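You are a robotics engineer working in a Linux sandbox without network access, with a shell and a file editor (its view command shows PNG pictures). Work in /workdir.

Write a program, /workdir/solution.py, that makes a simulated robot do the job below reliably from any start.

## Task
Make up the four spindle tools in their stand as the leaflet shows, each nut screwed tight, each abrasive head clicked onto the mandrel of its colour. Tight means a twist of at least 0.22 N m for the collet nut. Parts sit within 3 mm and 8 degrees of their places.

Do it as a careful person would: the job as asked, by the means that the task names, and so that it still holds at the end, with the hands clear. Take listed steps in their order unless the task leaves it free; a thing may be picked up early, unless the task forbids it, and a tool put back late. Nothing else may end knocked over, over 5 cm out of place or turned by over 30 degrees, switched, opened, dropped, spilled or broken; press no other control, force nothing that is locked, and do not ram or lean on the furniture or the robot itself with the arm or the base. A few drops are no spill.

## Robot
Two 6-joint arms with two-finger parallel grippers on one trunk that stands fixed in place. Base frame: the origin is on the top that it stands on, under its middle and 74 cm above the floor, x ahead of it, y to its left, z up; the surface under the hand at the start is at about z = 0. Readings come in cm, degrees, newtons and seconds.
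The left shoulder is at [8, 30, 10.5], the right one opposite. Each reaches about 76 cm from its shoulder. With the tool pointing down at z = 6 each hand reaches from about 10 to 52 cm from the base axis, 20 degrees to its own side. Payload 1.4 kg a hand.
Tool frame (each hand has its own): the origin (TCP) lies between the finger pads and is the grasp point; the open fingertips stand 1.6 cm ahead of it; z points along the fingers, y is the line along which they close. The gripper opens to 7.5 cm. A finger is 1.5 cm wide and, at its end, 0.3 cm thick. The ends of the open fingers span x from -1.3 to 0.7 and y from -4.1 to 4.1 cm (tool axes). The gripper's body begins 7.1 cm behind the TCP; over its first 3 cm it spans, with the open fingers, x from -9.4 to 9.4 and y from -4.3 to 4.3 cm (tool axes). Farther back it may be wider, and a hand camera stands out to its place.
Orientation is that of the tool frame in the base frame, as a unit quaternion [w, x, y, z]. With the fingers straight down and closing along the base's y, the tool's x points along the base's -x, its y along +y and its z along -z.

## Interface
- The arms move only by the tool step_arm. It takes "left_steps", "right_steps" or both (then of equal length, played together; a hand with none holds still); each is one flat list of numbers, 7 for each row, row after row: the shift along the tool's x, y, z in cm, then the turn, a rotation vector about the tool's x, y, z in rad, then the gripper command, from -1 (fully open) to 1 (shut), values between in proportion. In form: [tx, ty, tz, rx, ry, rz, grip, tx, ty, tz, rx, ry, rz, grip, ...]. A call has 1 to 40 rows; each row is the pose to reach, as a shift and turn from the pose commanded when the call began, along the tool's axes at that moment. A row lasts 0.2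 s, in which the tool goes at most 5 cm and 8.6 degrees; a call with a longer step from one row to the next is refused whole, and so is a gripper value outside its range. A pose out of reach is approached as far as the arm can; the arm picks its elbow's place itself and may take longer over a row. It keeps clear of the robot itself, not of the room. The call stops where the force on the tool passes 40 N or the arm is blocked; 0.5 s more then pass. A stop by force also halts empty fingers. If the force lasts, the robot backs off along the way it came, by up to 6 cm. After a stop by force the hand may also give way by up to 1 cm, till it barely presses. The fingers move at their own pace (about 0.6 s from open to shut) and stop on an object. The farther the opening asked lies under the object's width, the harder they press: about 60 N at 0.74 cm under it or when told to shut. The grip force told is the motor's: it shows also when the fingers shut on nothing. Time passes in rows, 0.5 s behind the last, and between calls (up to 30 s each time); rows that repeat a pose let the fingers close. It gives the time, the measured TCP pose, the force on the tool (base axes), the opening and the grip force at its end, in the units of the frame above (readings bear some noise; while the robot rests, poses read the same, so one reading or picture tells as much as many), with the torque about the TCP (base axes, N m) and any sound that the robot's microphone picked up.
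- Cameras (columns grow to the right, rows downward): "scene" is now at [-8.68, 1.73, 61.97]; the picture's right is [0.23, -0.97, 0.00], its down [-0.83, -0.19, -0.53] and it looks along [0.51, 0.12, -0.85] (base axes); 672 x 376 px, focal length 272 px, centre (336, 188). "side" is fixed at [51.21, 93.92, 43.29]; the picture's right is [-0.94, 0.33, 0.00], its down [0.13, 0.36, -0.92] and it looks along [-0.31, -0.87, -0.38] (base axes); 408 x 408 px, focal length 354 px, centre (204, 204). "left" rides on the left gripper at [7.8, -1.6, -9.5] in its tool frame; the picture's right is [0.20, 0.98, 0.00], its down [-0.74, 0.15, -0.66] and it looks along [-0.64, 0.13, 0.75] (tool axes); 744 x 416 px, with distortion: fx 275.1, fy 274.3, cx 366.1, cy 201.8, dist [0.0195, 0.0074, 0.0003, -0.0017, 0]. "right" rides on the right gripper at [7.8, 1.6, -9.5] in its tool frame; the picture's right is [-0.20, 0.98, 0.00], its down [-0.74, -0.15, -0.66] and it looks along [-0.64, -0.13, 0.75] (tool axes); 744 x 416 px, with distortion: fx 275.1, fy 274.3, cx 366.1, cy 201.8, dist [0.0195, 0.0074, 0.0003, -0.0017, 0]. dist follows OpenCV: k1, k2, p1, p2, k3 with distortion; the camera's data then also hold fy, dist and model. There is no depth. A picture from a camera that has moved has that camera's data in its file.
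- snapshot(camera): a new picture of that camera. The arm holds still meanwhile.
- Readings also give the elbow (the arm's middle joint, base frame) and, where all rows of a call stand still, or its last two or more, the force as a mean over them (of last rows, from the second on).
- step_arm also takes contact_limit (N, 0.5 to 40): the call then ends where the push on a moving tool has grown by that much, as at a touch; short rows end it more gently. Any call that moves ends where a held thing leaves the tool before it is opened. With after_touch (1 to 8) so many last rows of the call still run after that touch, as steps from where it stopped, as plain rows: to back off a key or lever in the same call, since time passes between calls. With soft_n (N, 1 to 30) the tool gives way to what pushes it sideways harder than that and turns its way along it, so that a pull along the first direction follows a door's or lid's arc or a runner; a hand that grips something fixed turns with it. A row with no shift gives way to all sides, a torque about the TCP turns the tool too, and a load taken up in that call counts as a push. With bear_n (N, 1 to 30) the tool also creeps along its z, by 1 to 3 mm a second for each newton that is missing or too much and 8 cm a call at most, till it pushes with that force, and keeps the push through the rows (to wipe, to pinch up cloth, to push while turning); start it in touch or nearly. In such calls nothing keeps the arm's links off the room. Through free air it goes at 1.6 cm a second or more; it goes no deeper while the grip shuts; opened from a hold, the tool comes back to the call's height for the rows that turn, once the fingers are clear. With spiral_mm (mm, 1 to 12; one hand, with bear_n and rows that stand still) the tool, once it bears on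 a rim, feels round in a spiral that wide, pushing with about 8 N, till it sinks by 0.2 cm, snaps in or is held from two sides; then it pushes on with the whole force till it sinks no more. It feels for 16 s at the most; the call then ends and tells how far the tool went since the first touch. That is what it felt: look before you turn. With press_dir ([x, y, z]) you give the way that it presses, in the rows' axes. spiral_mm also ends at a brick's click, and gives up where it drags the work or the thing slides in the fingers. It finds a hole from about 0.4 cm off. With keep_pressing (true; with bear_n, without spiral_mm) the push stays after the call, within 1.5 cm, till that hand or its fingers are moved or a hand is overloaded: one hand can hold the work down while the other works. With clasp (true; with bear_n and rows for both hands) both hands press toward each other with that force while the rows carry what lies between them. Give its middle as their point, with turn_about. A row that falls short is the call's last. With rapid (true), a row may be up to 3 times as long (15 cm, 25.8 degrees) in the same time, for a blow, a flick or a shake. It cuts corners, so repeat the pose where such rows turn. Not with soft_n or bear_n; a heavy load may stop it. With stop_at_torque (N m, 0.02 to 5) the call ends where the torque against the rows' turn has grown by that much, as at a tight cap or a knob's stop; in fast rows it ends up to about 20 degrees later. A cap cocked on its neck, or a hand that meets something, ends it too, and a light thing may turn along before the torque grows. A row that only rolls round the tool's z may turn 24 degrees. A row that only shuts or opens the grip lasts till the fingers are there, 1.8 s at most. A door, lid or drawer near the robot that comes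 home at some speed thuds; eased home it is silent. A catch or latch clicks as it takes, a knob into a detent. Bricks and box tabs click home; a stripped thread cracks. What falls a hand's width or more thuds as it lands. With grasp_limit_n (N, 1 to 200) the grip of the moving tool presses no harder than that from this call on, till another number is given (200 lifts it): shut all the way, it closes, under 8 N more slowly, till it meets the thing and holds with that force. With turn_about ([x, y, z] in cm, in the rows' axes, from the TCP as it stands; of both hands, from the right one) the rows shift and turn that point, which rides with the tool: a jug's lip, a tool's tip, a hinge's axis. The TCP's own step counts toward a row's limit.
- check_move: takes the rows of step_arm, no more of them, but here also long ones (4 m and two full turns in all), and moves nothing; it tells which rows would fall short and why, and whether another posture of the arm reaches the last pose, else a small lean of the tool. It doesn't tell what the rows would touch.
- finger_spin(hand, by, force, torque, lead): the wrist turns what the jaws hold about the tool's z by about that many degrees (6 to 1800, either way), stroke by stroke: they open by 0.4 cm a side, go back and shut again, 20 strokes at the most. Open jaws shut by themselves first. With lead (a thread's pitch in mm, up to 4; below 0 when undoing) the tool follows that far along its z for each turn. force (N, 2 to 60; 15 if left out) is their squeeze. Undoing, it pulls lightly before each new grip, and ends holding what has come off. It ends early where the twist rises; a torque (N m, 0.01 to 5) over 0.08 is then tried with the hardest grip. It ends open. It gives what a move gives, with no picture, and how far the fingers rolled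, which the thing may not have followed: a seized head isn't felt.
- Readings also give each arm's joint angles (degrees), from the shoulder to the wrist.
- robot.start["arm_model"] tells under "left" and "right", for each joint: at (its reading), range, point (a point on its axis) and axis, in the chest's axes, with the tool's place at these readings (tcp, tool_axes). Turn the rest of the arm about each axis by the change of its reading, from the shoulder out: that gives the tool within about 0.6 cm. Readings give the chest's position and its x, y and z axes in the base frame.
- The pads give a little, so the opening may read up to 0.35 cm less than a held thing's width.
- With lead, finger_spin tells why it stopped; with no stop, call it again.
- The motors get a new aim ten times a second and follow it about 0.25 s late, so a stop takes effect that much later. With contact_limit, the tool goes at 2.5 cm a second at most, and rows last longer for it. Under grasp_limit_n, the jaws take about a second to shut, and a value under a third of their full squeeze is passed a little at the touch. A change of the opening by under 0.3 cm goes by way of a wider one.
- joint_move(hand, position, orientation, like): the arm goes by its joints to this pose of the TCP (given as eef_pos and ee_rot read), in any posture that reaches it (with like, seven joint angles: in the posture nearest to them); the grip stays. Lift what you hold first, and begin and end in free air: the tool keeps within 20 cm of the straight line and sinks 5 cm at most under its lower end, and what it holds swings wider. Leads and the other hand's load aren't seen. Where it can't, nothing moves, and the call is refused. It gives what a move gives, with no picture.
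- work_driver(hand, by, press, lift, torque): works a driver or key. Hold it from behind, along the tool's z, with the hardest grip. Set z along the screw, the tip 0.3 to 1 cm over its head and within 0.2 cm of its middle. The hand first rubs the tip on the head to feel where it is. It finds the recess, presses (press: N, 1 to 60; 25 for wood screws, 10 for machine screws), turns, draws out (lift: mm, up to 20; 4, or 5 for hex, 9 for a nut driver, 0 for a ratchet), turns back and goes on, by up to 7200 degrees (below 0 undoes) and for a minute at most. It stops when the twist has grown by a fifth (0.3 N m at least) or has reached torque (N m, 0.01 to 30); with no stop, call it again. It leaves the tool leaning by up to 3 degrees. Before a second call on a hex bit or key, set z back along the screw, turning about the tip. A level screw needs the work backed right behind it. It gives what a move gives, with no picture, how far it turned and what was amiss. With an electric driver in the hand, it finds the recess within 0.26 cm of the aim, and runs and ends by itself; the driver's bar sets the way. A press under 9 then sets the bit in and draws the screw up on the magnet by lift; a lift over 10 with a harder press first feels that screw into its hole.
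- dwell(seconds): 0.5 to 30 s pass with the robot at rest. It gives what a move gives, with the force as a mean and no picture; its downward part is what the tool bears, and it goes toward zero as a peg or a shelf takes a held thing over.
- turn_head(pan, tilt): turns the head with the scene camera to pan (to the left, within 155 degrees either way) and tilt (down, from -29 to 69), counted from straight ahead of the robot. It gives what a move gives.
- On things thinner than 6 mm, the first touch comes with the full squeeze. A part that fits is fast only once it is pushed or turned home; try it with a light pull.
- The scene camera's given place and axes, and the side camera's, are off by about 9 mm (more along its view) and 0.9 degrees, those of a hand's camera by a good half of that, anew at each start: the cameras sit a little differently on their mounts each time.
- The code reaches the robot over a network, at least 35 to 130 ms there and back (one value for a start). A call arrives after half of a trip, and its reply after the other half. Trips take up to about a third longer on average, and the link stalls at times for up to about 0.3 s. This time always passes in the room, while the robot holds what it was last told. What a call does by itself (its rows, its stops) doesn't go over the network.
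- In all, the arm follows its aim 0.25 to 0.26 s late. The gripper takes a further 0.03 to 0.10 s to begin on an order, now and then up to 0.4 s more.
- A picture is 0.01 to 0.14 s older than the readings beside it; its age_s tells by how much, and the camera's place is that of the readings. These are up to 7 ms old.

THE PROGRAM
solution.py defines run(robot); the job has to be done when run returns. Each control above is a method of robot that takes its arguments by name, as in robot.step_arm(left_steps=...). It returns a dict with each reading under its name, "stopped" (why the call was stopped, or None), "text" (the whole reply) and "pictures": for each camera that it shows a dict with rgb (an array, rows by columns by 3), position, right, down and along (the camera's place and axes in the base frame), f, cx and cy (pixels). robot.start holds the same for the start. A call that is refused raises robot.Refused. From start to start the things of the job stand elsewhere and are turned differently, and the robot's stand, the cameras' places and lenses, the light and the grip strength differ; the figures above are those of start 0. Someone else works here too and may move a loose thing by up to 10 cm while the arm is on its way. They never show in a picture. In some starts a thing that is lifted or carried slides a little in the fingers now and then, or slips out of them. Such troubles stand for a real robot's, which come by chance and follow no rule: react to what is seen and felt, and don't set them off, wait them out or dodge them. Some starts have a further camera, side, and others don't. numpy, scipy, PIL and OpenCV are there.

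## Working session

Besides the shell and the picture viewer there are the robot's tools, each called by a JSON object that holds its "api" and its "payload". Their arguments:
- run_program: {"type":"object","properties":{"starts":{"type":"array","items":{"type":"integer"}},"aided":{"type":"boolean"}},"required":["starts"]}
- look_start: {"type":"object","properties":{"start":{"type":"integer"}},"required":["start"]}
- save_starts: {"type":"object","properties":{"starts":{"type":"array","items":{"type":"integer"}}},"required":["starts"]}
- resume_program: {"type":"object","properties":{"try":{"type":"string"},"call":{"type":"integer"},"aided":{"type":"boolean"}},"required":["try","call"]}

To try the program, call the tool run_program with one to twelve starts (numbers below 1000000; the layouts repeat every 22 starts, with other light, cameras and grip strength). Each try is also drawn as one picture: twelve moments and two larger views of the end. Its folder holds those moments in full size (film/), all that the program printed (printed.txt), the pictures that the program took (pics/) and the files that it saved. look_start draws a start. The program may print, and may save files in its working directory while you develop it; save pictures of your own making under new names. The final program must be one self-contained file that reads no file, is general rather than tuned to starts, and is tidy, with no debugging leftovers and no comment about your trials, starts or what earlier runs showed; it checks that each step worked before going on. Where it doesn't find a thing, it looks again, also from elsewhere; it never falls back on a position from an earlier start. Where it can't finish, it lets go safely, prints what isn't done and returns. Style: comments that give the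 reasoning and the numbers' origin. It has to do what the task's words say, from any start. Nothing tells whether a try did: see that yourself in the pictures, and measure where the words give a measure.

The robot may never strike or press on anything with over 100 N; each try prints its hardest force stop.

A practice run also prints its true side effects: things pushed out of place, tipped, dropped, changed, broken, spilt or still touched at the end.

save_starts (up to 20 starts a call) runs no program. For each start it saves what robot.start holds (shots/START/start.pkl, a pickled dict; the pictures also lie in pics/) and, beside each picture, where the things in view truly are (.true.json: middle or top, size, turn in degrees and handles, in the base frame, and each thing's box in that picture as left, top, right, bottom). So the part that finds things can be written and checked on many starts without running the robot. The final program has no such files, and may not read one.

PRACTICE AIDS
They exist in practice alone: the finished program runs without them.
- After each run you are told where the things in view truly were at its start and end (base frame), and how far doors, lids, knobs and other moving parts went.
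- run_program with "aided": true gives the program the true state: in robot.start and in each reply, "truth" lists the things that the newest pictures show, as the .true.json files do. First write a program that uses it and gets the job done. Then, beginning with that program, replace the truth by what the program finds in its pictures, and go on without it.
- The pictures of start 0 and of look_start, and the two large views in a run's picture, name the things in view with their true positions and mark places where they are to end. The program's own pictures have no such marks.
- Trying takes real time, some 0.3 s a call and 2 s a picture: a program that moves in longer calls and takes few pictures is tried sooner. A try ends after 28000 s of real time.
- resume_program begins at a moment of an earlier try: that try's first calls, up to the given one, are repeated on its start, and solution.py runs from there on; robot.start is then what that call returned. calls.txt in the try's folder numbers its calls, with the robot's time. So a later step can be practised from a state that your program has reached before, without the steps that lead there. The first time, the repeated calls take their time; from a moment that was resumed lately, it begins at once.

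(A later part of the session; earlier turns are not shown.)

```bash
cd /workdir; cat src/h_survey.py
```

```text
# ---------------------------------------------------------------------------------------------
# Getting to know the bench, and keeping track of what lies on it.
# ---------------------------------------------------------------------------------------------

# Large things first: what they explain in the pictures is then not taken for something small.
NEEDED = {'chuck': 4, 'flap wheel': 1, 'disc pad': 1, 'nut': 4, 'collet': 4, 'felt bob': 1,
          **dict.fromkeys(SHANKS.values(), 1)}
SURE = .5           # a part that is there shows over 0.6 of its edges, an empty place under 0.4


def best_pairing(scores):
    """For each row of a square table its own column, so that the scores' sum is highest."""
    rows = range(len(scores))
    return max(itertools.permutations(rows), key=lambda order: np.array(scores)[rows, order].sum())


class Surveyor(Driver):
    def __init__(self, robot):
        super().__init__(robot)
        self.stand, self.labels = None, ()
        self.fast = []                      # the parts that are in their places in the stand
        self.tumbled = set()                # kinds of which a part has fallen, and may be upside down
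        self.lost = []                      # parts that are no longer where they were believed

    def all(self, kind):
        return [body for body in self.world.bodies if body.kind == kind]

    def missing(self):
        return {kind: count - len(self.all(kind)) for kind, count in NEEDED.items() if count > len(self.all(kind))}

    def bench(self, spacing, centres=(), radius=np.inf):
        """Points on the table within the arms' reach, or those of them near some centres."""
        x, y = grid(np.arange(TABLE_FRONT + 3, TABLE_BACK, spacing),
                    place(self.stand.pose)[Y] + np.arange(-TABLE_HALF, TABLE_HALF + 1, spacing))
        reach = np.min([np.hypot(x - bx, y - by) for bx, by, _ in BASES.values()], 0)
        near = np.min([np.hypot(x - cx, y - cy) for cx, cy, _ in centres] or [0 * x], 0)
        return np.c_[x, y, 0 * x][(5 < reach) & (reach < 66) & (near < radius)]

    def rise(self):
        """Lifts both hands straight up, before anything is known of what stands round them."""
        for arm in self.arms:
            for joints in above(arm, arm.joints):
                self.slide(arm, arm.tool(joints), 2.5)
            self.park(arm)

    def find_stand(self):
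        for spread_out in (18, 0, 36):
            for y in {-spread_out, spread_out}:
                self.head_picture((30, y))
            search = Search(self.world, self.views)
            for kind in ('stand', 'block'):
                for found in search.fixtures(kind)[:1]:
                    if found.merit > 1.5 and not self.all(kind):
                        search.add(self.world.add(Body(kind, found.pose), spread(2, 0, 0, 3)))
            if self.all('stand'):
                self.stand, = self.all('stand')
                # Until the leaflet is found it may be anywhere from 16 cm behind the stand on.
                self.planner.clutter = [Body('leaflet', self.stand.pose @ shift((16, y, 0))) for y in (-40, 0, 40)]
                return self.refit()
        raise Trouble('the stand was not found')

    def find_fixtures(self):
        """The blue fixtures look alike, so each place goes to the kind whose edges fit it best."""
        search, sigmas, candidates = self.refit(), spread(.5, 0, 0, 2), []
        for kind in LANDMARKS:
            for found in search.fixtures(kind) if not self.all(kind) else ():
                found.body, found.share = search.check(kind, found.pose, sigmas)
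                candidates.append(found)
        for found in sorted(candidates, key=lambda f: -f.share * f.merit):
            if found.share > SURE and not any(b.kind == found.body.kind or overlap(b, found.body) for b in self.world.bodies):
                self.world.add(found.body, sigmas)
        self.find_leaflet(search)

    def find_leaflet(self, search):
        """It stands behind the stand. Paper is much like the wall, so its edges have the last word."""
        x, y, spin = grid(np.arange(14, 36, 1.5), np.arange(-30, 31, 2.), np.arange(-20, 21, 4) * DEG)
        poses, sigmas = self.stand.pose @ shift(np.c_[x, y, 0 * x]) @ turn(Z, spin), spread(1, 0, 0, 3)
        best = poses[np.argsort(-search.gain(SHAPES['leaflet'], poses)[0])[:12]]
        body, share = max((search.check('leaflet', pose, sigmas) for pose in best), key=lambda found: found[1])
        if share > SURE - .1:
            self.world.add(body, sigmas / 2)
            self.planner.clutter = []

    def marks(self):
        return np.vstack([carry(b.pose, b.shape.solids[0].points) for b in self.world.bodies if b.kind in LANDMARKS])

    def calibrate(self, arm):
        """A hand's camera learns its arm's errors on the fixtures."""
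        marks, learnt = self.marks(), 0
        for _ in range(10):
            weights = self.world.random.uniform(.3, 1, len(marks))
            way, _ = self.planner.viewpoint(arm, marks, weights, 35)
            if way:
                self.follow(arm, way)
                learnt += bool(self.look(arm.name, fingers=True))
            if learnt == 2:
                return
        raise Trouble(f'the {arm.name} camera could not be matched to the stand')

    def scan(self, arm, cells, need, most):
        """Takes pictures of cells on the table for as long as a view is worth a good part of what
        they still need, which is counted down. A fixture in view keeps the picture's pose right."""
        marks, mine = self.marks(), cells[:, Y] * BASES[arm.name][Y] > 0
        enough = min(len(cells) * .2, 28)
        for _ in range(most):
            weights = np.r_[need.clip(0) * (.3 + mine), np.full(len(marks), .4 * enough / len(marks))]
            if weights[:len(cells)].sum() < enough:
                break
            way, worth = self.planner.viewpoint(arm, np.vstack([cells, marks]), weights, 28)
            if worth[:len(cells)] @ weights[:len(cells)] < enough:
                break
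            self.follow(arm, way)
            self.look(arm.name)
            need -= worth[:len(cells)]

    def refit(self):
        """Old pictures again, with all that has been learnt since."""
        for view in self.views:
            self.world.fit(view)
        return Search(self.world, [view for view in self.views if view.fitted])

    def survey(self):
        self.rise()
        self.find_stand()
        cells = self.bench(4.)
        need = np.full(len(cells), 2.2)
        for arm in self.arms:
            self.calibrate(arm)
            # The arm is over the middle now, so the head sees where it was parked.
            self.world.fit(self.head_picture((20, 1.5 * BASES[arm.name][Y])))
            self.scan(arm, cells, need, 10)
            self.park(arm)
        if 'side' in self.robot.start['pictures']:
            self.look('side')
        self.find_fixtures()
        search = self.refit()
        self.read_labels(search)
        self.find_parts(search)
        self.restock()

    def read_labels(self, search):
        """The colours of the labels on the stand, from left to right, tell which tool goes where."""
        along, up = grid(np.linspace(-2.8, 2.8, 12), (3.25, 4.8))      # below and above the lettering
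        odds = np.zeros((len(STATIONS), len(LABEL_COLOURS)))
        for (k, y), view in itertools.product(enumerate(STATIONS), search.drawn):
            shown, cells, known = search.sample(view, carry(self.stand.pose, np.c_[0 * up - 3.2, y + along, up]))
            cells = cells[shown & (known != MATERIAL.grey)]
            odds[k] += [ODDS[getattr(MATERIAL, colour), cells].sum() for colour in LABEL_COLOURS]
        self.labels = [LABEL_COLOURS[k] for k in best_pairing(odds)]
        self.stand.shape = stand_shape(self.labels)

    def find_parts(self, search):
        """The shanks are too thin for an open search; they are first sought in their rack."""
        slots = self.slots()
        if slots:
            gains = [search.gain(SHAPES[kind], np.array(slots))[0] for kind in SHANKS.values()]
            for kind, k in zip(SHANKS.values(), best_pairing(gains)):
                search.add(self.world.add(Body(kind, slots[k]), spread(.08, .05, 1, 0)))
        self.take_stock(search, self.bench(.8))

    def slots(self):
        return [rack.pose @ shift((0, y, RACK_FLOOR)) for rack in self.all('rack') for y in RACK_SLOTS]

    def homes(self, kind):
        """Poses off the table in which a kind of part may be found."""
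        return self.slots() if kind in SHANKS.values() else []

    def take_stock(self, search, points, last=False):
        """Adds the missing parts to the world, as far as they show over these points. In the last
        resort the right colours make up for poor edges; each part is confirmed before it is taken."""
        for kind, count in self.missing().items():
            likely = [b.pose for b in self.lost if b.kind == kind] + self.homes(kind)
            for found in search.parts(kind, count, points[:, X], points[:, Y], kind in self.tumbled, likely):
                others = [b for b in self.world.bodies if b.kind in NEEDED and not b.holder and
                          (b.kind == kind or b not in self.fast)]
                sure = found.share > SURE or (last and found.share > .35 and found.merit > 2.2)
                if sure and kind in self.missing() and not any(overlap(found.body, b) for b in others):
                    pose, sigmas = at_rest(kind, found.body.pose, self.world.bodies)
                    search.add(self.world.add(Body(kind, pose), sigmas))
        self.lost = [body for body in self.lost if body.kind in self.missing()]

    def restock(self):
        """Looks for missing parts with new pictures, in widening circles round their last places."""
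        for attempt, radius in enumerate((13, 26, np.inf, np.inf)):
            self.views = self.views[:0] if len(self.views) > 8 or radius < 20 else self.views
            centres = [body.middle() for body in self.lost]
            if not self.missing():
                break
            if not centres and radius < np.inf:
                continue
            cells = self.bench(3. if radius < 20 else 4., centres, radius)
            need = np.full(len(cells), 1.8)
            for arm in sorted(self.arms, key=lambda arm: norm(cells - BASES[arm.name]).mean()):
                if (need > .5).mean() > .1:
                    self.park(self.world.other(arm))
                    self.scan(arm, cells, need, 8)
            self.take_stock(Search(self.world, [view for view in self.views if view.fitted]),
                            self.bench(.8, centres, radius), attempt == 3)
        self.lost = []

    def lose(self, body):
        if body.holder:
            body.pose, body.holder.load, body.holder = self.world.pose_of(body), None, None
            self.tumbled.add(body.kind)
        self.world.remove(body)
        self.lost.append(body)

    def audit(self, seen):
        """Loose parts whose edges and colours both are gone from the last picture have been
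        moved. They are sought in that same picture first."""
        view = self.views[-1]
        for body, (count, share) in seen.items():
            if body.kind in NEEDED and body not in self.fast and not body.holder and count > 30 and share < .4:
                world = self.world.frozen()
                world.bodies.remove(body)
                if Search(world, [view]).rate(body.shape, body.pose).merit < .8:
                    self.lose(body)
                    self.take_stock(Search(self.world, [view]), self.bench(.8, [body.middle()], 13))
```

```bash
cd /workdir; cat src/i_handling.py
```

```text
# ---------------------------------------------------------------------------------------------
# Picking parts up and putting them down.
# ---------------------------------------------------------------------------------------------

TURNED = (np.arange(len(SPINS))[:, None] + np.arange(len(SPINS))) % len(SPINS)
RELAY = 3           # what it costs to put a part down and take it again; a good grasp costs under 1
ASKEW = 12          # and to do so with a grasp that is not square to it
TOUCH = 9           # N; the joints' friction alone changes the force reading by up to 8
# How a held part may lie off, along the tool's axes: the pads leave it no play along y.
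IN_HAND = np.array([.25, .04, .3, .7 * DEG, 4 * DEG, 1.5 * DEG])


class Handler(Surveyor):
    def __init__(self, robot):
        super().__init__(robot)
        self.failed = []                    # legs that went wrong; their grasps are shunned
        self.goal = None                    # of the part that was taken last

    def rise_for(self, body, pose):
        """How far above a pose a part is free of all that is in or round it, and open fingers are
        free of the part."""
        x, y = grid(*[np.linspace(-1, 1, 13) * body.shape.radius] * 2)
        x, y, _ = (np.c_[x, y, 0 * x][np.hypot(x, y) <= body.shape.radius] + body.middle(pose)).T
        top = heights(x, y, [b for b in self.world.bodies if b is not body and not b.holder]).max()
        bottom = carry(pose, body.shape.points)[:, Z].min()
        return max(top + 1 - bottom, 4.2 if body.kind in SHANKS.values() else 3.2)

    def free_spots(self, body):
        """A few places on the table with room round them, those that both arms reach first."""
        points = self.bench(2.)
        reach = np.array([norm(points - base) for base in BASES.values()])
        others = [(b.shape, b.pose) for b in self.world.bodies if b is not body and not b.holder]
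        ring = np.array([(4 * np.cos(a), 4 * np.sin(a), .5) for a in SPINS[::4]] + [(0, 0, .5)])
        room = gaps(points[:, None] + ring, np.zeros(len(ring)), others + [(KEEP_OUT, np.eye(4))], -FAR)
        # What falls over there must not roll off the table, or out of the hands' reach.
        safe = (room > .5) & (reach.min(0) > 20) & (norm(points) > 15) & (points[:, X] > 10)
        worth, spots = np.where(safe, room - .3 * np.maximum(reach.max(0), 40), -np.inf), []
        while len(spots) < 9 and np.isfinite(worth.max()):
            spots.append(points[worth.argmax()])
            worth[norm(points - spots[-1]) < 7] = -np.inf
        return spots

    def relays(self, body, lying):
        """Poses in which a part can wait to be taken anew. On the middle of the block the hand may
        lean farther than on the table."""
        spots = self.free_spots(body) + [place(b.pose) + UP * b.shape.height for b in self.all('block')]
        if lying:
            return [resting(body.shape, *spot, np.pi / 2, heading, 0) for spot in spots for heading in SPINS[::6]]
        if body.kind in SHANKS.values():    # too thin to stand by itself
            taken = [place(b.pose) for b in self.world.bodies if b.kind in NEEDED and not b.holder]
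            return [slot for slot in self.slots() if norm(taken - place(slot)).min() > 2]
        return list(shift(spots))

    def grasps(self, body, pose):
        """All square grasps of a part. A shank that lies on the table takes the very fingertips."""
        low = body.kind in SHANKS.values() and tilt_of(pose) > 45 * DEG
        return grasp_of(body.kind, *grid(LEANS, SPINS), 1.35 if low else None)

    def costs(self, body, pose, fussy=1):
        """What it costs to take or leave a part at a pose: by arm, lean, how the part is turned
        from this pose, and spin of the grasp."""
        rise, tools = self.rise_for(body, pose), pose @ self.grasps(body, pose)
        # The more the hand leans, the less its camera sees of the top of things.
        lean = np.arctan2(-tools[:, Z, X], -tools[:, Z, Z])
        found = [self.planner.strain(arm, body, tools, rise) + fussy * ((lean - 15 * DEG) / (50 * DEG))**2
                 for arm in self.arms]
        found = np.reshape(found, (2, len(LEANS), len(SPINS))).astype(np.float32)
        if body.kind == 'chuck':            # beyond these leans the fingers shut on its flange
            found[:, (LEANS < -60 * DEG) | (LEANS > 120 * DEG)] = np.inf
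        return found[..., TURNED]

    def routes(self, body, goal):
        """Ever longer lists of places to put a part: its goal, then also relays where it stands,
        then where it lies. Each has the cost of the rest of the way, by how the part is turned."""
        # A wrist that leans over 35 degrees gives way under the push that a head needs.
        there = self.costs(body, goal, 25 if body.kind in HEADS.values() else 1.5)
        if body.kind == 'chuck':
            there[:, :, abs(np.sin(SPINS)) > .01] = np.inf
        places = [SimpleNamespace(pose=goal, cost=there, onward=np.zeros(len(SPINS)))]
        yield places
        for lying in (False, True):
            places += [SimpleNamespace(pose=pose, cost=self.costs(body, pose), fee=RELAY + lying,
                                       onward=np.full(len(SPINS), np.inf)) for pose in self.relays(body, lying)]
            for _ in range(3):              # each round allows for one more relay on the way
                best = np.min([(p.cost + p.onward[:, None]).min(2, keepdims=True) for p in places], 0)
                for p in places[1:]:
                    p.onward = p.fee + (p.cost + best).min((0, 1, 3))
            yield places

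    def pinned(self, body):
        """Whether a part would take another loose one with it as it is lifted."""
        others = [(b.shape, b.pose) for b in self.world.bodies if b.kind in NEEDED and b is not body and not b.holder]
        points = carry(shift(np.outer((.7, 1.5, 2.5, 4), UP)) @ body.pose, probes_of(body.shape)[0][::10].reshape(-1, 3))
        return gaps(points, 0, others).min() < -.3           # parts that merely touch seem to overlap less

    def shunned(self, arm, tools):
        """An extra cost for poses of the tool that are like those of legs that went wrong."""
        cost = np.zeros(len(tools))
        for leg in self.failed if len(tools) else ():
            off = as_step(inverse(leg.start @ leg.grasp) @ tools) / np.repeat((4, 30 * DEG), 3)
            cost += 4 * np.exp(-norm(off)**2) * (leg.arm is arm)
        return cost

    def plan_leg(self, body, goal, relay=True):
        """The arm and the grasp for a part. It is the last leg if that grasp also suits the goal;
        else the part gets there by way of relays."""
        grasps, here = self.grasps(body, body.pose), self.costs(body, body.pose)[:, :, :1]
        here += np.reshape([self.shunned(arm, body.pose @ grasps) for arm in self.arms], here.shape)
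        for places in self.routes(body, goal):
            total, to = min(((here + p.cost + p.onward[:, None], p) for p in places), key=lambda plan: plan[0].min())
            if not relay or total.min() < 8 or not np.isfinite(here.min()):
                break
        arm, lean, turned, spin = np.unravel_index(total.argmin(), total.shape)
        leg = SimpleNamespace(body=body, start=body.pose, goal=goal, pose=goal @ turn(Z, SPINS[turned]),
                              arm=self.arms[arm], grasp=grasps[lean * len(SPINS) + spin], square=True,
                              width=GRIPS[body.kind].width, last=to is places[0], cost=total.min())
        return self.askew(leg) if relay and leg.cost > ASKEW + 2 else leg

    def askew(self, leg):
        """For a part that lies badly: a leg with any grasp at all, just to get it into the open.
        Grasps are drawn at random, and then ever more closely round the best ones."""
        body, random, blocked = leg.body, self.world.random, 60
        rise = self.rise_for(body, body.pose)
        # Where along the part, the hand's heading and two leans, and where on the pads.
        low, high = np.array([(.2, .85), (-4, 4), (-1.3, 1.3), (-1, 1), (-.3, .5), (-1.4, -.2)]).T
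        for arm in self.arms * 3:
            rows = random.uniform(low, high, (4000, 6))
            for scatter in .08 * .7**np.arange(8):
                along, heading, pitch, roll, x, z = rows.T
                tools = shift(carry(body.pose, np.outer(along, UP * body.shape.height))) @ turn(Z, heading)
                grasps = inverse(body.pose) @ tools @ turn(Y, pitch) @ turn(X, roll) @ DOWN @ shift(np.c_[x, 0 * x, z])
                middles, widths, unsure = pinch(body.shape, grasps)
                grasps, widths = grasps @ shift(np.outer(middles, (0, 1, 0))), np.ceil(widths * 5) / 5
                cost = ASKEW + 6 * unsure + (z + .2)**2 + 4 * (along - .55)**2 + pitch**2 + roll**2
                cost[widths > FULL_OPENING - 1] = np.inf
                for width in np.unique(widths[np.isfinite(cost)]):
                    tools = body.pose @ grasps[widths == width]
                    cost[widths == width] += (self.planner.strain(arm, body, tools, rise, width, blocked) +
                                              self.shunned(arm, tools))
                best = np.argsort(cost)[:10]
                k = best[0]
                if np.isinf(cost[k]):
                    break
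                if cost[k] < min(leg.cost, blocked):
                    vars(leg).update(arm=arm, grasp=grasps[k], width=widths[k], square=False, last=False, cost=cost[k])
                rows = (np.repeat(rows[best], 80, 0) + scatter * (high - low) * random.normal(size=(800, 6))).clip(low, high)
        return leg

    def settle(self, arm, tool, tries=3, **options):
        """Slides to a true pose, and again if the joints' friction has kept the tool off it."""
        for _ in range(tries):
            if self.slide(arm, tool, **options) or norm(place(arm.tool()) - place(tool)) < .08:
                break
        return self.reply['stopped']

    def examine(self, arm, body, sigmas, doubts=()):
        """Takes a picture and fits a part anew in it. Each doubt is a share of its edges under
        which other poses are tried, those poses and their spreads; one has to fit clearly better.
        Returns the share of its edges that were found, None if too few should show."""
        view = self.picture(arm.name)
        self.audit(self.world.fit(view, [b for b in self.world.bodies if b is not body], fingers=True))
        if not view.fitted:
            return None
        before = body.pose
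        best, _, rough = self.try_poses(view, body, [before], sigmas)
        for enough, poses, wider in doubts:
            if best < enough:
                share, pose, _ = self.try_poses(view, body, poses, wider)
                if share > best + (.05 if body.holder else .02):
                    best, body.pose, rough = share, pose, False
        self.world.doubt(body, sigmas)
        count, share = self.world.fit(view, [body], rough=rough).get(body, (0, 0))
        if share < SURE:
            body.pose = before
        return share if count > 20 else None

    def try_poses(self, view, body, poses, sigmas):
        """The best fit from these poses: its share of the edges, its pose, and whether the start was
        taken as rough. Colours reach farther than edges, but steel in the shade misleads them."""
        found = []
        for pose, rough in itertools.product(poses, (False, True)):
            world = self.world.frozen()
            world.bodies.remove(body)
            twin = world.add(Body(body.kind, pose, holder=body.holder), sigmas)
            world.fit(view, [twin], rough=rough)
            count, share = world.fit(view, [twin], rough=False).get(twin, (0, 0))
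            found.append((share * count / (count + 5), twin.pose, rough))
        return max(found, key=lambda fit: fit[0])

    def confirm(self, arm, body):
        """Makes sure that a loose part is still there, and how it lies."""
        sigmas, doubts = at_rest(body.kind, body.pose, self.world.bodies)[1], []
        steps = floors(body, self.world.bodies) - place(body.pose)[Z]
        steps = steps[(.4 < abs(steps)) & (abs(steps) < 1)]
        if len(steps) and tilt_of(body.pose) < 9 * DEG:                         # on a strip or beside it
            doubts.append((1, shift(np.outer(steps, UP)) @ body.pose, spread(.5, .02, .5, 15)))
        if body.kind == 'chuck':                                                # the flats
            doubts.append((1, body.pose @ turn(Z, SPINS[2:18:2]), sigmas))
        elif tilt_of(body.pose) > 45 * DEG or body.kind in self.tumbled:        # end for end
            doubts.append((1, [body.pose @ shift(UP * body.shape.height) @ turn(X, np.pi)], sigmas))
        share = self.examine(arm, body, sigmas, doubts + [(SURE + .15, [body.pose], spread(.6, .4, 8, 15))])
        if share is not None and share < SURE:
            self.lose(body)
            self.take_stock(Search(self.world, self.views[-1:]), self.bench(.8, [body.middle()], 13))
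            raise Trouble(f'the {body.kind} is not where it was')

    def pick(self, leg):
        """Takes a part, after a look from overhead and one from just above it. If it lies
        otherwise than was thought, the leg is planned anew."""
        body, self.goal = leg.body, leg.goal
        rise = self.rise_for(body, body.pose)
        self.park(self.world.other(leg.arm))
        ring = body.middle() + np.array([(r * np.cos(a), r * np.sin(a), 0) for r in (2, 8) for a in SPINS[::3]])
        way, _ = self.planner.viewpoint(leg.arm, ring, np.repeat((3, 1), 12), 20,
                                        leg.arm.joints_for(shift(UP * rise) @ body.pose @ leg.grasp))
        if way:
            self.opening[leg.arm] = min(leg.width + 2 * FINGER_GAPS[0], FULL_OPENING)
            self.follow(leg.arm, way)
            self.confirm(leg.arm, body)
        for looks in range(5):
            tool = body.pose @ leg.grasp
            change = norm(as_step(inverse(leg.start @ leg.grasp) @ tool) / np.repeat((.7, 9 * DEG), 3))
            if change > 1 or (change > .3 and np.isinf(self.planner.strain(leg.arm, body, tool[None], rise, leg.width))):
                vars(leg).update(vars(self.plan_leg(body, leg.goal)))
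            elif looks:
                break
            if self.lost or not np.isfinite(leg.cost) or looks == 4:
                raise Trouble(f'there is no sure way to the {body.kind}')
            self.park(self.world.other(leg.arm))
            opening = self.planner.opening(leg.arm, body, leg.arm.joints_for(body.pose @ leg.grasp), leg.width)
            if abs(opening - leg.arm.width) > .2:
                self.grip(leg.arm, opening)
            self.travel(leg.arm, leg.arm.joints_for(shift(UP * rise) @ body.pose @ leg.grasp))
            self.confirm(leg.arm, body)
        self.views = []
        try:
            if self.slide(leg.arm, shift(UP * .3) @ tool, .8, contact_limit=2 * TOUCH) or self.settle(leg.arm, tool):
                raise Trouble(f'the fingers met something on the way to the {body.kind}')
            self.take(leg)
        finally:
            self.withdraw(leg.arm, place(tool)[Z] + rise - place(leg.arm.tool())[Z])

    def take(self, leg):
        """Shuts the fingers on a part. They centre it between them, and unless it jams askew
        they set it square to them."""
        arm, body, opening = leg.arm, leg.body, self.opening[leg.arm]
        square = -.5 < self.grip(arm, 0) - GRIPS[body.kind].width < .25     # the pads give up to 0.35
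        if not square and (leg.square or arm.width < .6):
            self.grip(arm, opening)
            raise Trouble(f'the fingers did not shut on the {body.kind}')
        pose = inverse(arm.tool()) @ body.pose
        if square and abs(pose[Y, Z]) < .7:
            held = shift(UP * ((UP * GRIPS[body.kind].depth - place(pose)) @ axis_of(pose)))
            across = np.cross(axis_of(pose), unit(axis_of(pose) * (1, 0, 1)))
            pose = nudged(pose @ held, np.r_[0, -(pose @ held)[Y, 3], 0, across]) @ inverse(held)
        body.pose, body.holder, arm.load = pose, arm, body
        self.world.doubt(body, IN_HAND / 3)

    def check_load(self, arm):
        """Sees how the part sits in the fingers; it may have slid along them or swung round."""
        body = arm.load
        slips = [shift(UP * slid) @ turn(Y, swung * DEG) @ body.pose
                 for slid, swung in zip(*grid((-.5, 0, .5, 1), (-30, -15, 0, 15, 30)))]
        share = self.examine(arm, body, IN_HAND / 3, [(1, [body.pose], IN_HAND), (SURE + .1, slips, IN_HAND),
                                                      (SURE, [body.pose], spread(.3, .3, 12, 12))])
        if share is not None and share < SURE - .1:
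            raise Trouble(f'it is not clear how the {body.kind} sits in the fingers')

    def aim(self, arm, pose, tool=None):
        """The tool's pose that brings its load to a pose: for a round part, the one nearest to a
        given pose of the tool or to the present one."""
        if arm.load.kind in ROUND:
            pose = laid_on((arm.tool() if tool is None else tool) @ arm.load.pose, pose)
        return pose @ inverse(arm.load.pose)

    def bring(self, leg):
        """Carries the part to above its goal."""
        arm, body = leg.arm, leg.body
        above = shift(UP * self.rise_for(body, leg.pose)) @ leg.pose
        joints = arm.joints_for(self.aim(arm, above, above @ leg.grasp))
        if joint_room(joints) < 0:
            raise Trouble(f'the {body.kind} has swung too far in the fingers')
        self.travel(arm, joints)
        self.check_load(arm)

    def let_go(self, arm):
        """Opens the fingers and lifts them clear."""
        body = arm.load
        body.pose, body.holder, arm.load = self.world.pose_of(body), None, None
        self.world.doubt(body, spread(.2, .2, 2, 4))
        self.grip(arm, max(arm.width + .7, self.planner.opening(arm, body, arm.joints, arm.width + .1)))
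        self.views = []
        self.withdraw(arm, self.rise_for(body, body.pose))

    def withdraw(self, arm, rise):
        """Lifts the hand straight up, as much of the way as its joints allow."""
        tools = shift(np.outer(np.linspace(1, .1, 10), UP * rise)) @ arm.tool()
        for tool in tools[joint_room(arm.joints_for(tools)) > DEG][:1]:
            self.slide(arm, tool)

    def unload(self, arm):
        """Puts the load down where it can best be taken anew. If it sits in the fingers so that no
        relay suits it, it is put on the table just as it hangs, and may fall over."""
        body = arm.load
        grasp, hanging = inverse(body.pose), turn(Z, SPINS) @ self.world.pose_of(body)
        hanging = shift(-place(hanging) * (1, 1, 0) - UP * carry(hanging[0], body.shape.points)[:, Z].min()) @ hanging

        def option(poses, onward):
            rise = self.rise_for(body, poses[0])
            cost = self.planner.strain(arm, body, poses @ grasp, rise, arm.width + .1) + onward
            return cost.min(), poses[cost.argmin()], rise

        for places in self.routes(body, self.goal):
            options = [option(p.pose @ turn(Z, SPINS), p.onward.clip(max=25)) for p in places[1:]]
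            if any(cost < 8 for cost, _, _ in options):
                break
        options += [option(shift(spot) @ hanging, 30) for spot in self.free_spots(body)]
        for cost, pose, rise in sorted(options, key=lambda option: option[0])[:5]:
            way = np.isfinite(cost) and self.planner.path(arm, arm.joints_for(shift(UP * rise) @ pose @ grasp), arm.width)
            if way:
                if cost > 30:
                    self.tumbled.add(body.kind)
                self.follow(arm, way)
                return self.set_down(arm, pose)
        raise Trouble(f'there is no place to put the {body.kind} down')

    def set_down(self, arm, pose):
        """Lowers the load on to its place and lets go. A last look tells if it slid on the way."""
        body = arm.load
        self.examine(arm, body, IN_HAND)
        if not self.slide(arm, self.aim(arm, shift(UP * .5) @ pose), .8, contact_limit=2 * TOUCH):
            self.slide(arm, self.aim(arm, shift(UP * -.2) @ pose), .2, contact_limit=TOUCH)
        self.let_go(arm)
        body.pose = at_rest(body.kind, laid_on(body.pose, pose), self.world.bodies)[0]
```

```bash
cd /workdir; cat src/j_job.py
```

```text
# ---------------------------------------------------------------------------------------------
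# The job. The leaflet's steps are: all chucks into the stand, all collets into the chucks, each
# shank to the label of its tool, all nuts screwed on, and each head on to its mandrel.
# ---------------------------------------------------------------------------------------------

CHUCK, COLLET, SHANK, NUT, HEAD = range(5)
# How high above the chuck's tip the lower end of each part comes to rest, as measured.
SEATS = {COLLET: 7.43, SHANK: 6.25, NUT: 9.25}
# Let go this near to its seat, a part is caught and slides home.
CAUGHT = {CHUCK: 1., COLLET: .7, SHANK: 1.5, NUT: .6}
ASTRAY = 1.         # farther than this off the station's axis, a part has missed its hole
# How far below and above its seat a part may seem to be. A nut may be a few turns down already.
SEEN_OFF = {CHUCK: (-.3, .2), COLLET: (-.3, .25), SHANK: (-.6, .9), NUT: (-.7, .25), HEAD: (-.4, .3)}
MANDREL_SHOULDER = 7.1
NUT_SNUG, NUT_PITCH = 8.82, .15
# The twist to reach, in N m: the 0.22 asked for, up to 0.2 of friction in the reading, and some.
NUT_TORQUE = .55
MOST_MOVES = 24


class Stuck(Trouble):
    """There is nothing left to try with the parts as they are believed to lie."""


class Station:
    """One hole of the stand: the kinds of part that belong there, and the parts that are in."""

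    def __init__(self, stand, y, colour):
        self.stand, self.y, self.parts, self.tight = stand, y, [], False
        self.kinds = ['chuck', 'collet', SHANKS[colour], 'nut'] + ([HEADS[colour]] if colour in HEADS else [])

    def seat(self, level):
        if level == CHUCK:
            return self.stand.pose @ shift((0, self.y, STAND_TOP - FLANGE_LOW))
        if level == HEAD:
            return shift(place(self.parts[SHANK].pose @ shift(UP * MANDREL_SHOULDER)))
        return shift(place(self.parts[CHUCK].pose @ shift(UP * SEATS[level])))

    def holds(self, body):
        """Whether a part is where the next one belongs. The task allows 3 mm and 8 degrees."""
        off, (low, high) = place(body.pose - self.seat(len(self.parts))), SEEN_OFF[len(self.parts)]
        return norm(off[:2]) < .3 and low < off[Z] < high and tilt_of(body.pose) < 6 * DEG

    def mouth(self, level):
        """The point where a part first meets what it goes into or on to."""
        if level == CHUCK:
            return place(self.stand.pose @ shift((0, self.y, STAND_TOP)))
        below = self.parts[min(level - 1, SHANK)]
        return place(below.pose @ shift(UP * below.shape.height))


class Job(Handler):
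    def __init__(self, robot):
        super().__init__(robot)
        self.stations = []

    def press(self, arm, force, spiral=None):
        """Pushes the load straight down, feeling round for the hole if a spiral (mm) is given."""
        options = {'spiral_mm': spiral} if spiral else {}
        self.rows(arm, [arm.joints] * (3 if spiral else 10), bear_n=force,
                  press_dir=(-arm.tool()[Z, :3]).tolist(), **options)

    def insert(self, arm, station, leg):
        """Lowers the load into its seat. Returns whether it got there."""
        level, body = len(station.parts), arm.load

        def lower_to(point, step=1.2, angle=0, **options):
            pose = shift(point - place(leg.pose)) @ leg.pose @ turn(Z, angle * DEG)
            self.settle(arm, self.aim(arm, pose), tries=1 if options else 3, step=step, **options)

        def off(point):
            return place(self.world.pose_of(body)) - point

        for _ in range(3):
            lower_to(station.mouth(level) + UP * .7)
            self.check_load(arm)
            if norm(off(station.mouth(level))[:2]) < .12:
                break
        # The fingertips would meet the chuck, so the collet falls its last few millimetres.
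        seat, self.heard = place(station.seat(level)) + UP * .3 * (level == COLLET), ''
        lower_to(seat - UP * .15, .5, contact_limit=TOUCH)
        for _ in range(2):
            if norm(off(seat)[:2]) > ASTRAY or 'snap' in self.heard:
                break
            if level == HEAD:               # the catch takes at about 12 N, once the pin is 0.4 cm in
                self.press(arm, 20, 3 if off(seat)[Z] > .85 else None)
            elif off(seat)[Z] > .15:
                self.press(arm, 8, 3 if off(seat)[Z] > 1 else None)
        for angle in (7, -7, 0) if level == CHUCK else ():
            # If the flange rides on the rails, turning it to and fro lets its flats drop between them.
            if .3 < off(seat)[Z] < 1:
                lower_to(seat + UP * .2, angle=angle, rest=2)
        if level == HEAD:
            return 'snap' in self.heard
        return off(seat)[Z] < CAUGHT[level] and norm(off(seat)[:2]) < ASTRAY

    def seated(self, arm, station, body):
        """Whether a picture shows the part in its place."""
        level, sigmas = len(station.parts), spread(.12, .25, 1.5, 3)
        body.pose = laid_on(body.pose, station.seat(level))
        for attempt in range(2):
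            share = self.examine(arm, body, sigmas)
            if (share or 0) >= SURE and station.holds(body):
                if level == SHANK:          # its tip shows poorly, but it can only stand on the chuck's floor
                    body.nudge(np.r_[UP * place(station.seat(level) - body.pose), 0, 0, 0])
                return True
            if attempt or not self.view_station(arm, station):
                break
        if share is None or level == HEAD:  # nothing speaks against what was felt, or heard to snap
            body.pose = laid_on(body.pose, station.seat(level))
            return True
        if share < SURE:
            self.tumbled.add(body.kind)
            self.lose(body)
        return False

    def view_station(self, arm, station):
        points = station.mouth(CHUCK) + np.array([(x, y, z) for x, y, z in zip(*grid((-3, 3), (-3, 3), (0, 6, 12)))])
        way, _ = self.planner.viewpoint(arm, points, np.ones(len(points)), 20)
        if way:
            self.follow(arm, way)
        return bool(way)

    def mount(self, station, leg):
        """Carries a part one leg of its way, and seats it if that leg ends at the station."""
        self.pick(leg)
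        arm, body = leg.arm, leg.body
        self.check_load(arm)
        if not leg.last:
            return self.unload(arm)
        self.bring(leg)
        for _ in range(3):
            if self.insert(arm, station, leg):
                break
            self.withdraw(arm, station.mouth(len(station.parts))[Z] + 1 - place(self.world.pose_of(body))[Z])
        else:
            raise Trouble(f'the {body.kind} would not go in')
        self.let_go(arm)
        self.accept(arm, station, body)

    def accept(self, arm, station, body):
        if not self.seated(arm, station, body):
            raise Trouble(f'the {body.kind} is not in its place')
        station.parts.append(body)
        self.fast.append(body)

    def plan_strokes(self, nut):
        """The arm, and the longest run of its poses round the nut, clockwise. Straight down is
        out of the wrist's range here, so the hand leans and goes round on a cone."""
        leans, rise, best = np.arange(10, 45, 6) * DEG, self.rise_for(nut, nut.pose), (0, None, None)
        for arm, lean in itertools.product(self.arms, leans):
            grasps = grasp_of('nut', lean, -SPINS)
            cost = self.planner.strain(arm, nut, shift(place(nut.pose)) @ grasps, rise)
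            for first, count in itertools.product(range(len(SPINS)), range(4, 14)):
                run = (first + np.arange(count)) % len(SPINS)
                best = max(best, (count - 2 * cost[run].max() - 2 * lean, arm, grasps[run]), key=lambda b: b[0])
        if not best[1]:
            raise Trouble('there is no room to turn the nut')
        return best[1:]

    def screw(self, station):
        """Turns the nut down, stroke by stroke, and tightens it."""
        nut, chuck = station.parts[NUT], station.parts[CHUCK]
        arm, grasps = self.plan_strokes(nut)
        rise, wide = self.rise_for(nut, nut.pose), GRIPS['nut'].width + 2 * FINGER_GAPS[0]

        def stroke(height):
            return arm.joints_for(shift(place(chuck.pose @ shift(UP * height))) @ grasps)

        def torque():
            return self.reply[arm.name + '_torque'][Z]

        height = place(nut.pose)[Z] - place(chuck.pose)[Z]
        self.park(self.world.other(arm))
        self.opening[arm] = wide
        self.travel(arm, stroke(height + rise)[0])
        self.look(arm.name)
        try:
            self.slide(arm, arm.tool(stroke(height)[0]), .8)
            # Three turns run the nut down; one more may pass before the thread catches.
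            for _ in range(int(6 * len(SPINS) / (len(grasps) - 1))):
                self.settle(arm, arm.tool(stroke(height)[0]))
                if abs(self.grip(arm, 0) - GRIPS['nut'].width) > .5:
                    raise Trouble('the fingers did not shut on the nut')
                height = max(height - NUT_PITCH * (len(grasps) - 1) / len(SPINS), NUT_SNUG)
                joints = stroke(height - .05)
                fine = np.array([np.interp(np.arange(0, len(joints) - 1, .3), range(len(joints)), q) for q in joints.T]).T
                stopped = self.rows(arm, fine[2::2], stop_at_torque=.2)
                at = norm(fine - arm.joints).argmin()
                for step in fine[at + 1:at + 13] if stopped else ():
                    if torque() < NUT_TORQUE:
                        self.rows(arm, [step] * 3)
                station.tight = bool(stopped) and torque() >= NUT_TORQUE
                self.grip(arm, wide)
                if station.tight:
                    break
                self.rows(arm, joints[norm(joints - arm.joints).argmin()::-1])
        finally:
            self.grip(arm, wide)
            self.withdraw(arm, rise)
        nut.pose = chuck.pose @ shift(UP * NUT_SNUG)
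        self.examine(arm, nut, spread(.05, .3, 1, 0))
        # A twist that rises while the nut is still high means that it is cocked, not tight.
        station.tight &= place(nut.pose)[Z] - place(chuck.pose)[Z] < NUT_SNUG + .2
        if not station.tight:
            raise Trouble('the nut did not tighten')

    def homes(self, kind):
        return super().homes(kind) + [s.seat(len(s.parts)) for s in self.stations if s.kinds[len(s.parts):][:1] == [kind]]

    def loose(self, kind):
        return sorted((body for body in self.all(kind) if body not in self.fast), key=lambda body: -body.middle()[Y])

    def next_leg(self, stations):
        """The next station and leg. A part that has come to rest on the stand goes to the station
        that it blocks; the others are paired with the stations from left to right."""
        level, pairs = len(stations[0].parts), []
        for kind in dict.fromkeys(station.kinds[level] for station in stations):
            parts, wanting = self.loose(kind), [station for station in stations if station.kinds[level] == kind]
            for body, station in itertools.product(parts, wanting):
                if norm((body.middle() - station.mouth(CHUCK))[:2]) < 3.6 and body.middle()[Z] > STAND_TOP - 1:
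                    if body in parts and station in wanting:
                        pairs.insert(0, (wanting.pop(wanting.index(station)), parts.pop(parts.index(body))))
            pairs += zip(wanting, parts)
        # What one part blocks is free once that part is gone, so the easy ones go first.
        for relay, easy in ((False, 4), (True, 9)):
            legs = []
            for station, body in pairs:
                # Planned a little high: the fingers stay above the chuck as the collet goes in.
                leg = self.plan_leg(body, shift(UP * .5 * (level == COLLET)) @ station.seat(level), relay)
                leg.cost += ASKEW * self.pinned(body)
                if leg.cost < easy:
                    return station, leg
                legs.append((station, leg))
        if not any(np.isfinite(leg.cost) for _, leg in legs):
            raise Stuck(f'no {stations[0].kinds[level]} was found within reach')
        return min(legs, key=lambda pair: pair[1].cost)

    def recover(self):
        """After any trouble: empty hands, and what has just gone missing found again."""
        for arm in self.arms:
            if arm.load and arm.width < .3:
                self.lose(arm.load)
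            if arm.load:
                self.unload(arm)
        if self.lost:
            self.restock()

    def start_afresh(self, level):
        """Forgets the loose parts that this step needs, and looks for them all over the bench."""
        for body in list(self.world.bodies):
            if body not in self.fast and any(s.kinds[level:level + 1] == [body.kind] for s in self.stations):
                self.tumbled.add(body.kind)
                self.lose(body)
        self.restock()

    def advance(self, level):
        """Does the next thing that this step of the leaflet asks for. Returns False if none is left."""
        slack = [s for s in self.stations if level == NUT and len(s.parts) > NUT and not s.tight]
        waiting = [s for s in self.stations if len(s.parts) == level < len(s.kinds) and (s.tight or level < HEAD)]
        fallen = [(s, body) for s in waiting for body in self.loose(s.kinds[level]) if level < HEAD and s.holds(body)]
        if slack:
            self.screw(slack[0])
        elif fallen:                        # it slipped out of the fingers right into its seat
            station, body = fallen[0]
            arm = min(self.arms, key=lambda arm: norm(body.middle() - BASES[arm.name]))
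            self.park(self.world.other(arm))
            self.view_station(arm, station)
            self.accept(arm, station, body)
        elif waiting:
            station, leg = self.next_leg(waiting)
            try:
                self.mount(station, leg)
            except Trouble:
                self.failed.append(leg)
                raise
        return bool(slack or waiting)

    def assemble(self):
        """Goes through the leaflet's steps. A step takes four to twelve moves if all goes well."""
        for level in (CHUCK, COLLET, SHANK, NUT, HEAD):
            dead_ends, afresh = 0, False
            for _ in range(MOST_MOVES):
                try:
                    self.recover()
                    if afresh:
                        afresh = False
                        self.start_afresh(level)
                    if not self.advance(level):
                        break
                except (Trouble, self.robot.Refused) as trouble:
                    afresh = isinstance(trouble, Stuck)
                    dead_ends += afresh
                    print(f'{"Trying again" if dead_ends < 3 else "Leaving this step"}: {trouble}.')
                    if dead_ends == 3:
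                        break

    def work(self):
        try:
            self.survey()
            self.stations = [Station(self.stand, y, colour) for y, colour in zip(STATIONS, self.labels)]
        except (Trouble, self.robot.Refused) as trouble:
            print(f'Not done: no part is in the stand, because {trouble}.')
        self.finish()

    def finish(self):
        self.assemble()
        for arm in self.arms:
            self.retire(arm)
        for station in self.stations:
            tool, left = station.kinds[-1 if len(station.kinds) > HEAD else SHANK], station.kinds[len(station.parts):]
            if left:
                print(f'Not done: the {tool} tool still lacks its {", ".join(left)}.')
            if len(station.parts) > NUT and not station.tight:
                print(f'Not done: the nut of the {tool} tool is not tight.')

    def retire(self, arm):
        """Leaves the hand empty and clear of the work. A load is lowered till it rests on something."""
        try:
            if arm.load:
                drop = carry(self.world.pose_of(arm.load), arm.load.shape.points)[:, Z].min()
                self.slide(arm, shift(-UP * drop) @ arm.tool(), .4, contact_limit=TOUCH)
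                self.let_go(arm)
            self.park(arm)
        except (Trouble, self.robot.Refused) as trouble:
            print(f'The {arm.name} arm is not parked: {trouble}.')


def run(robot):
    Job(robot).work()
```

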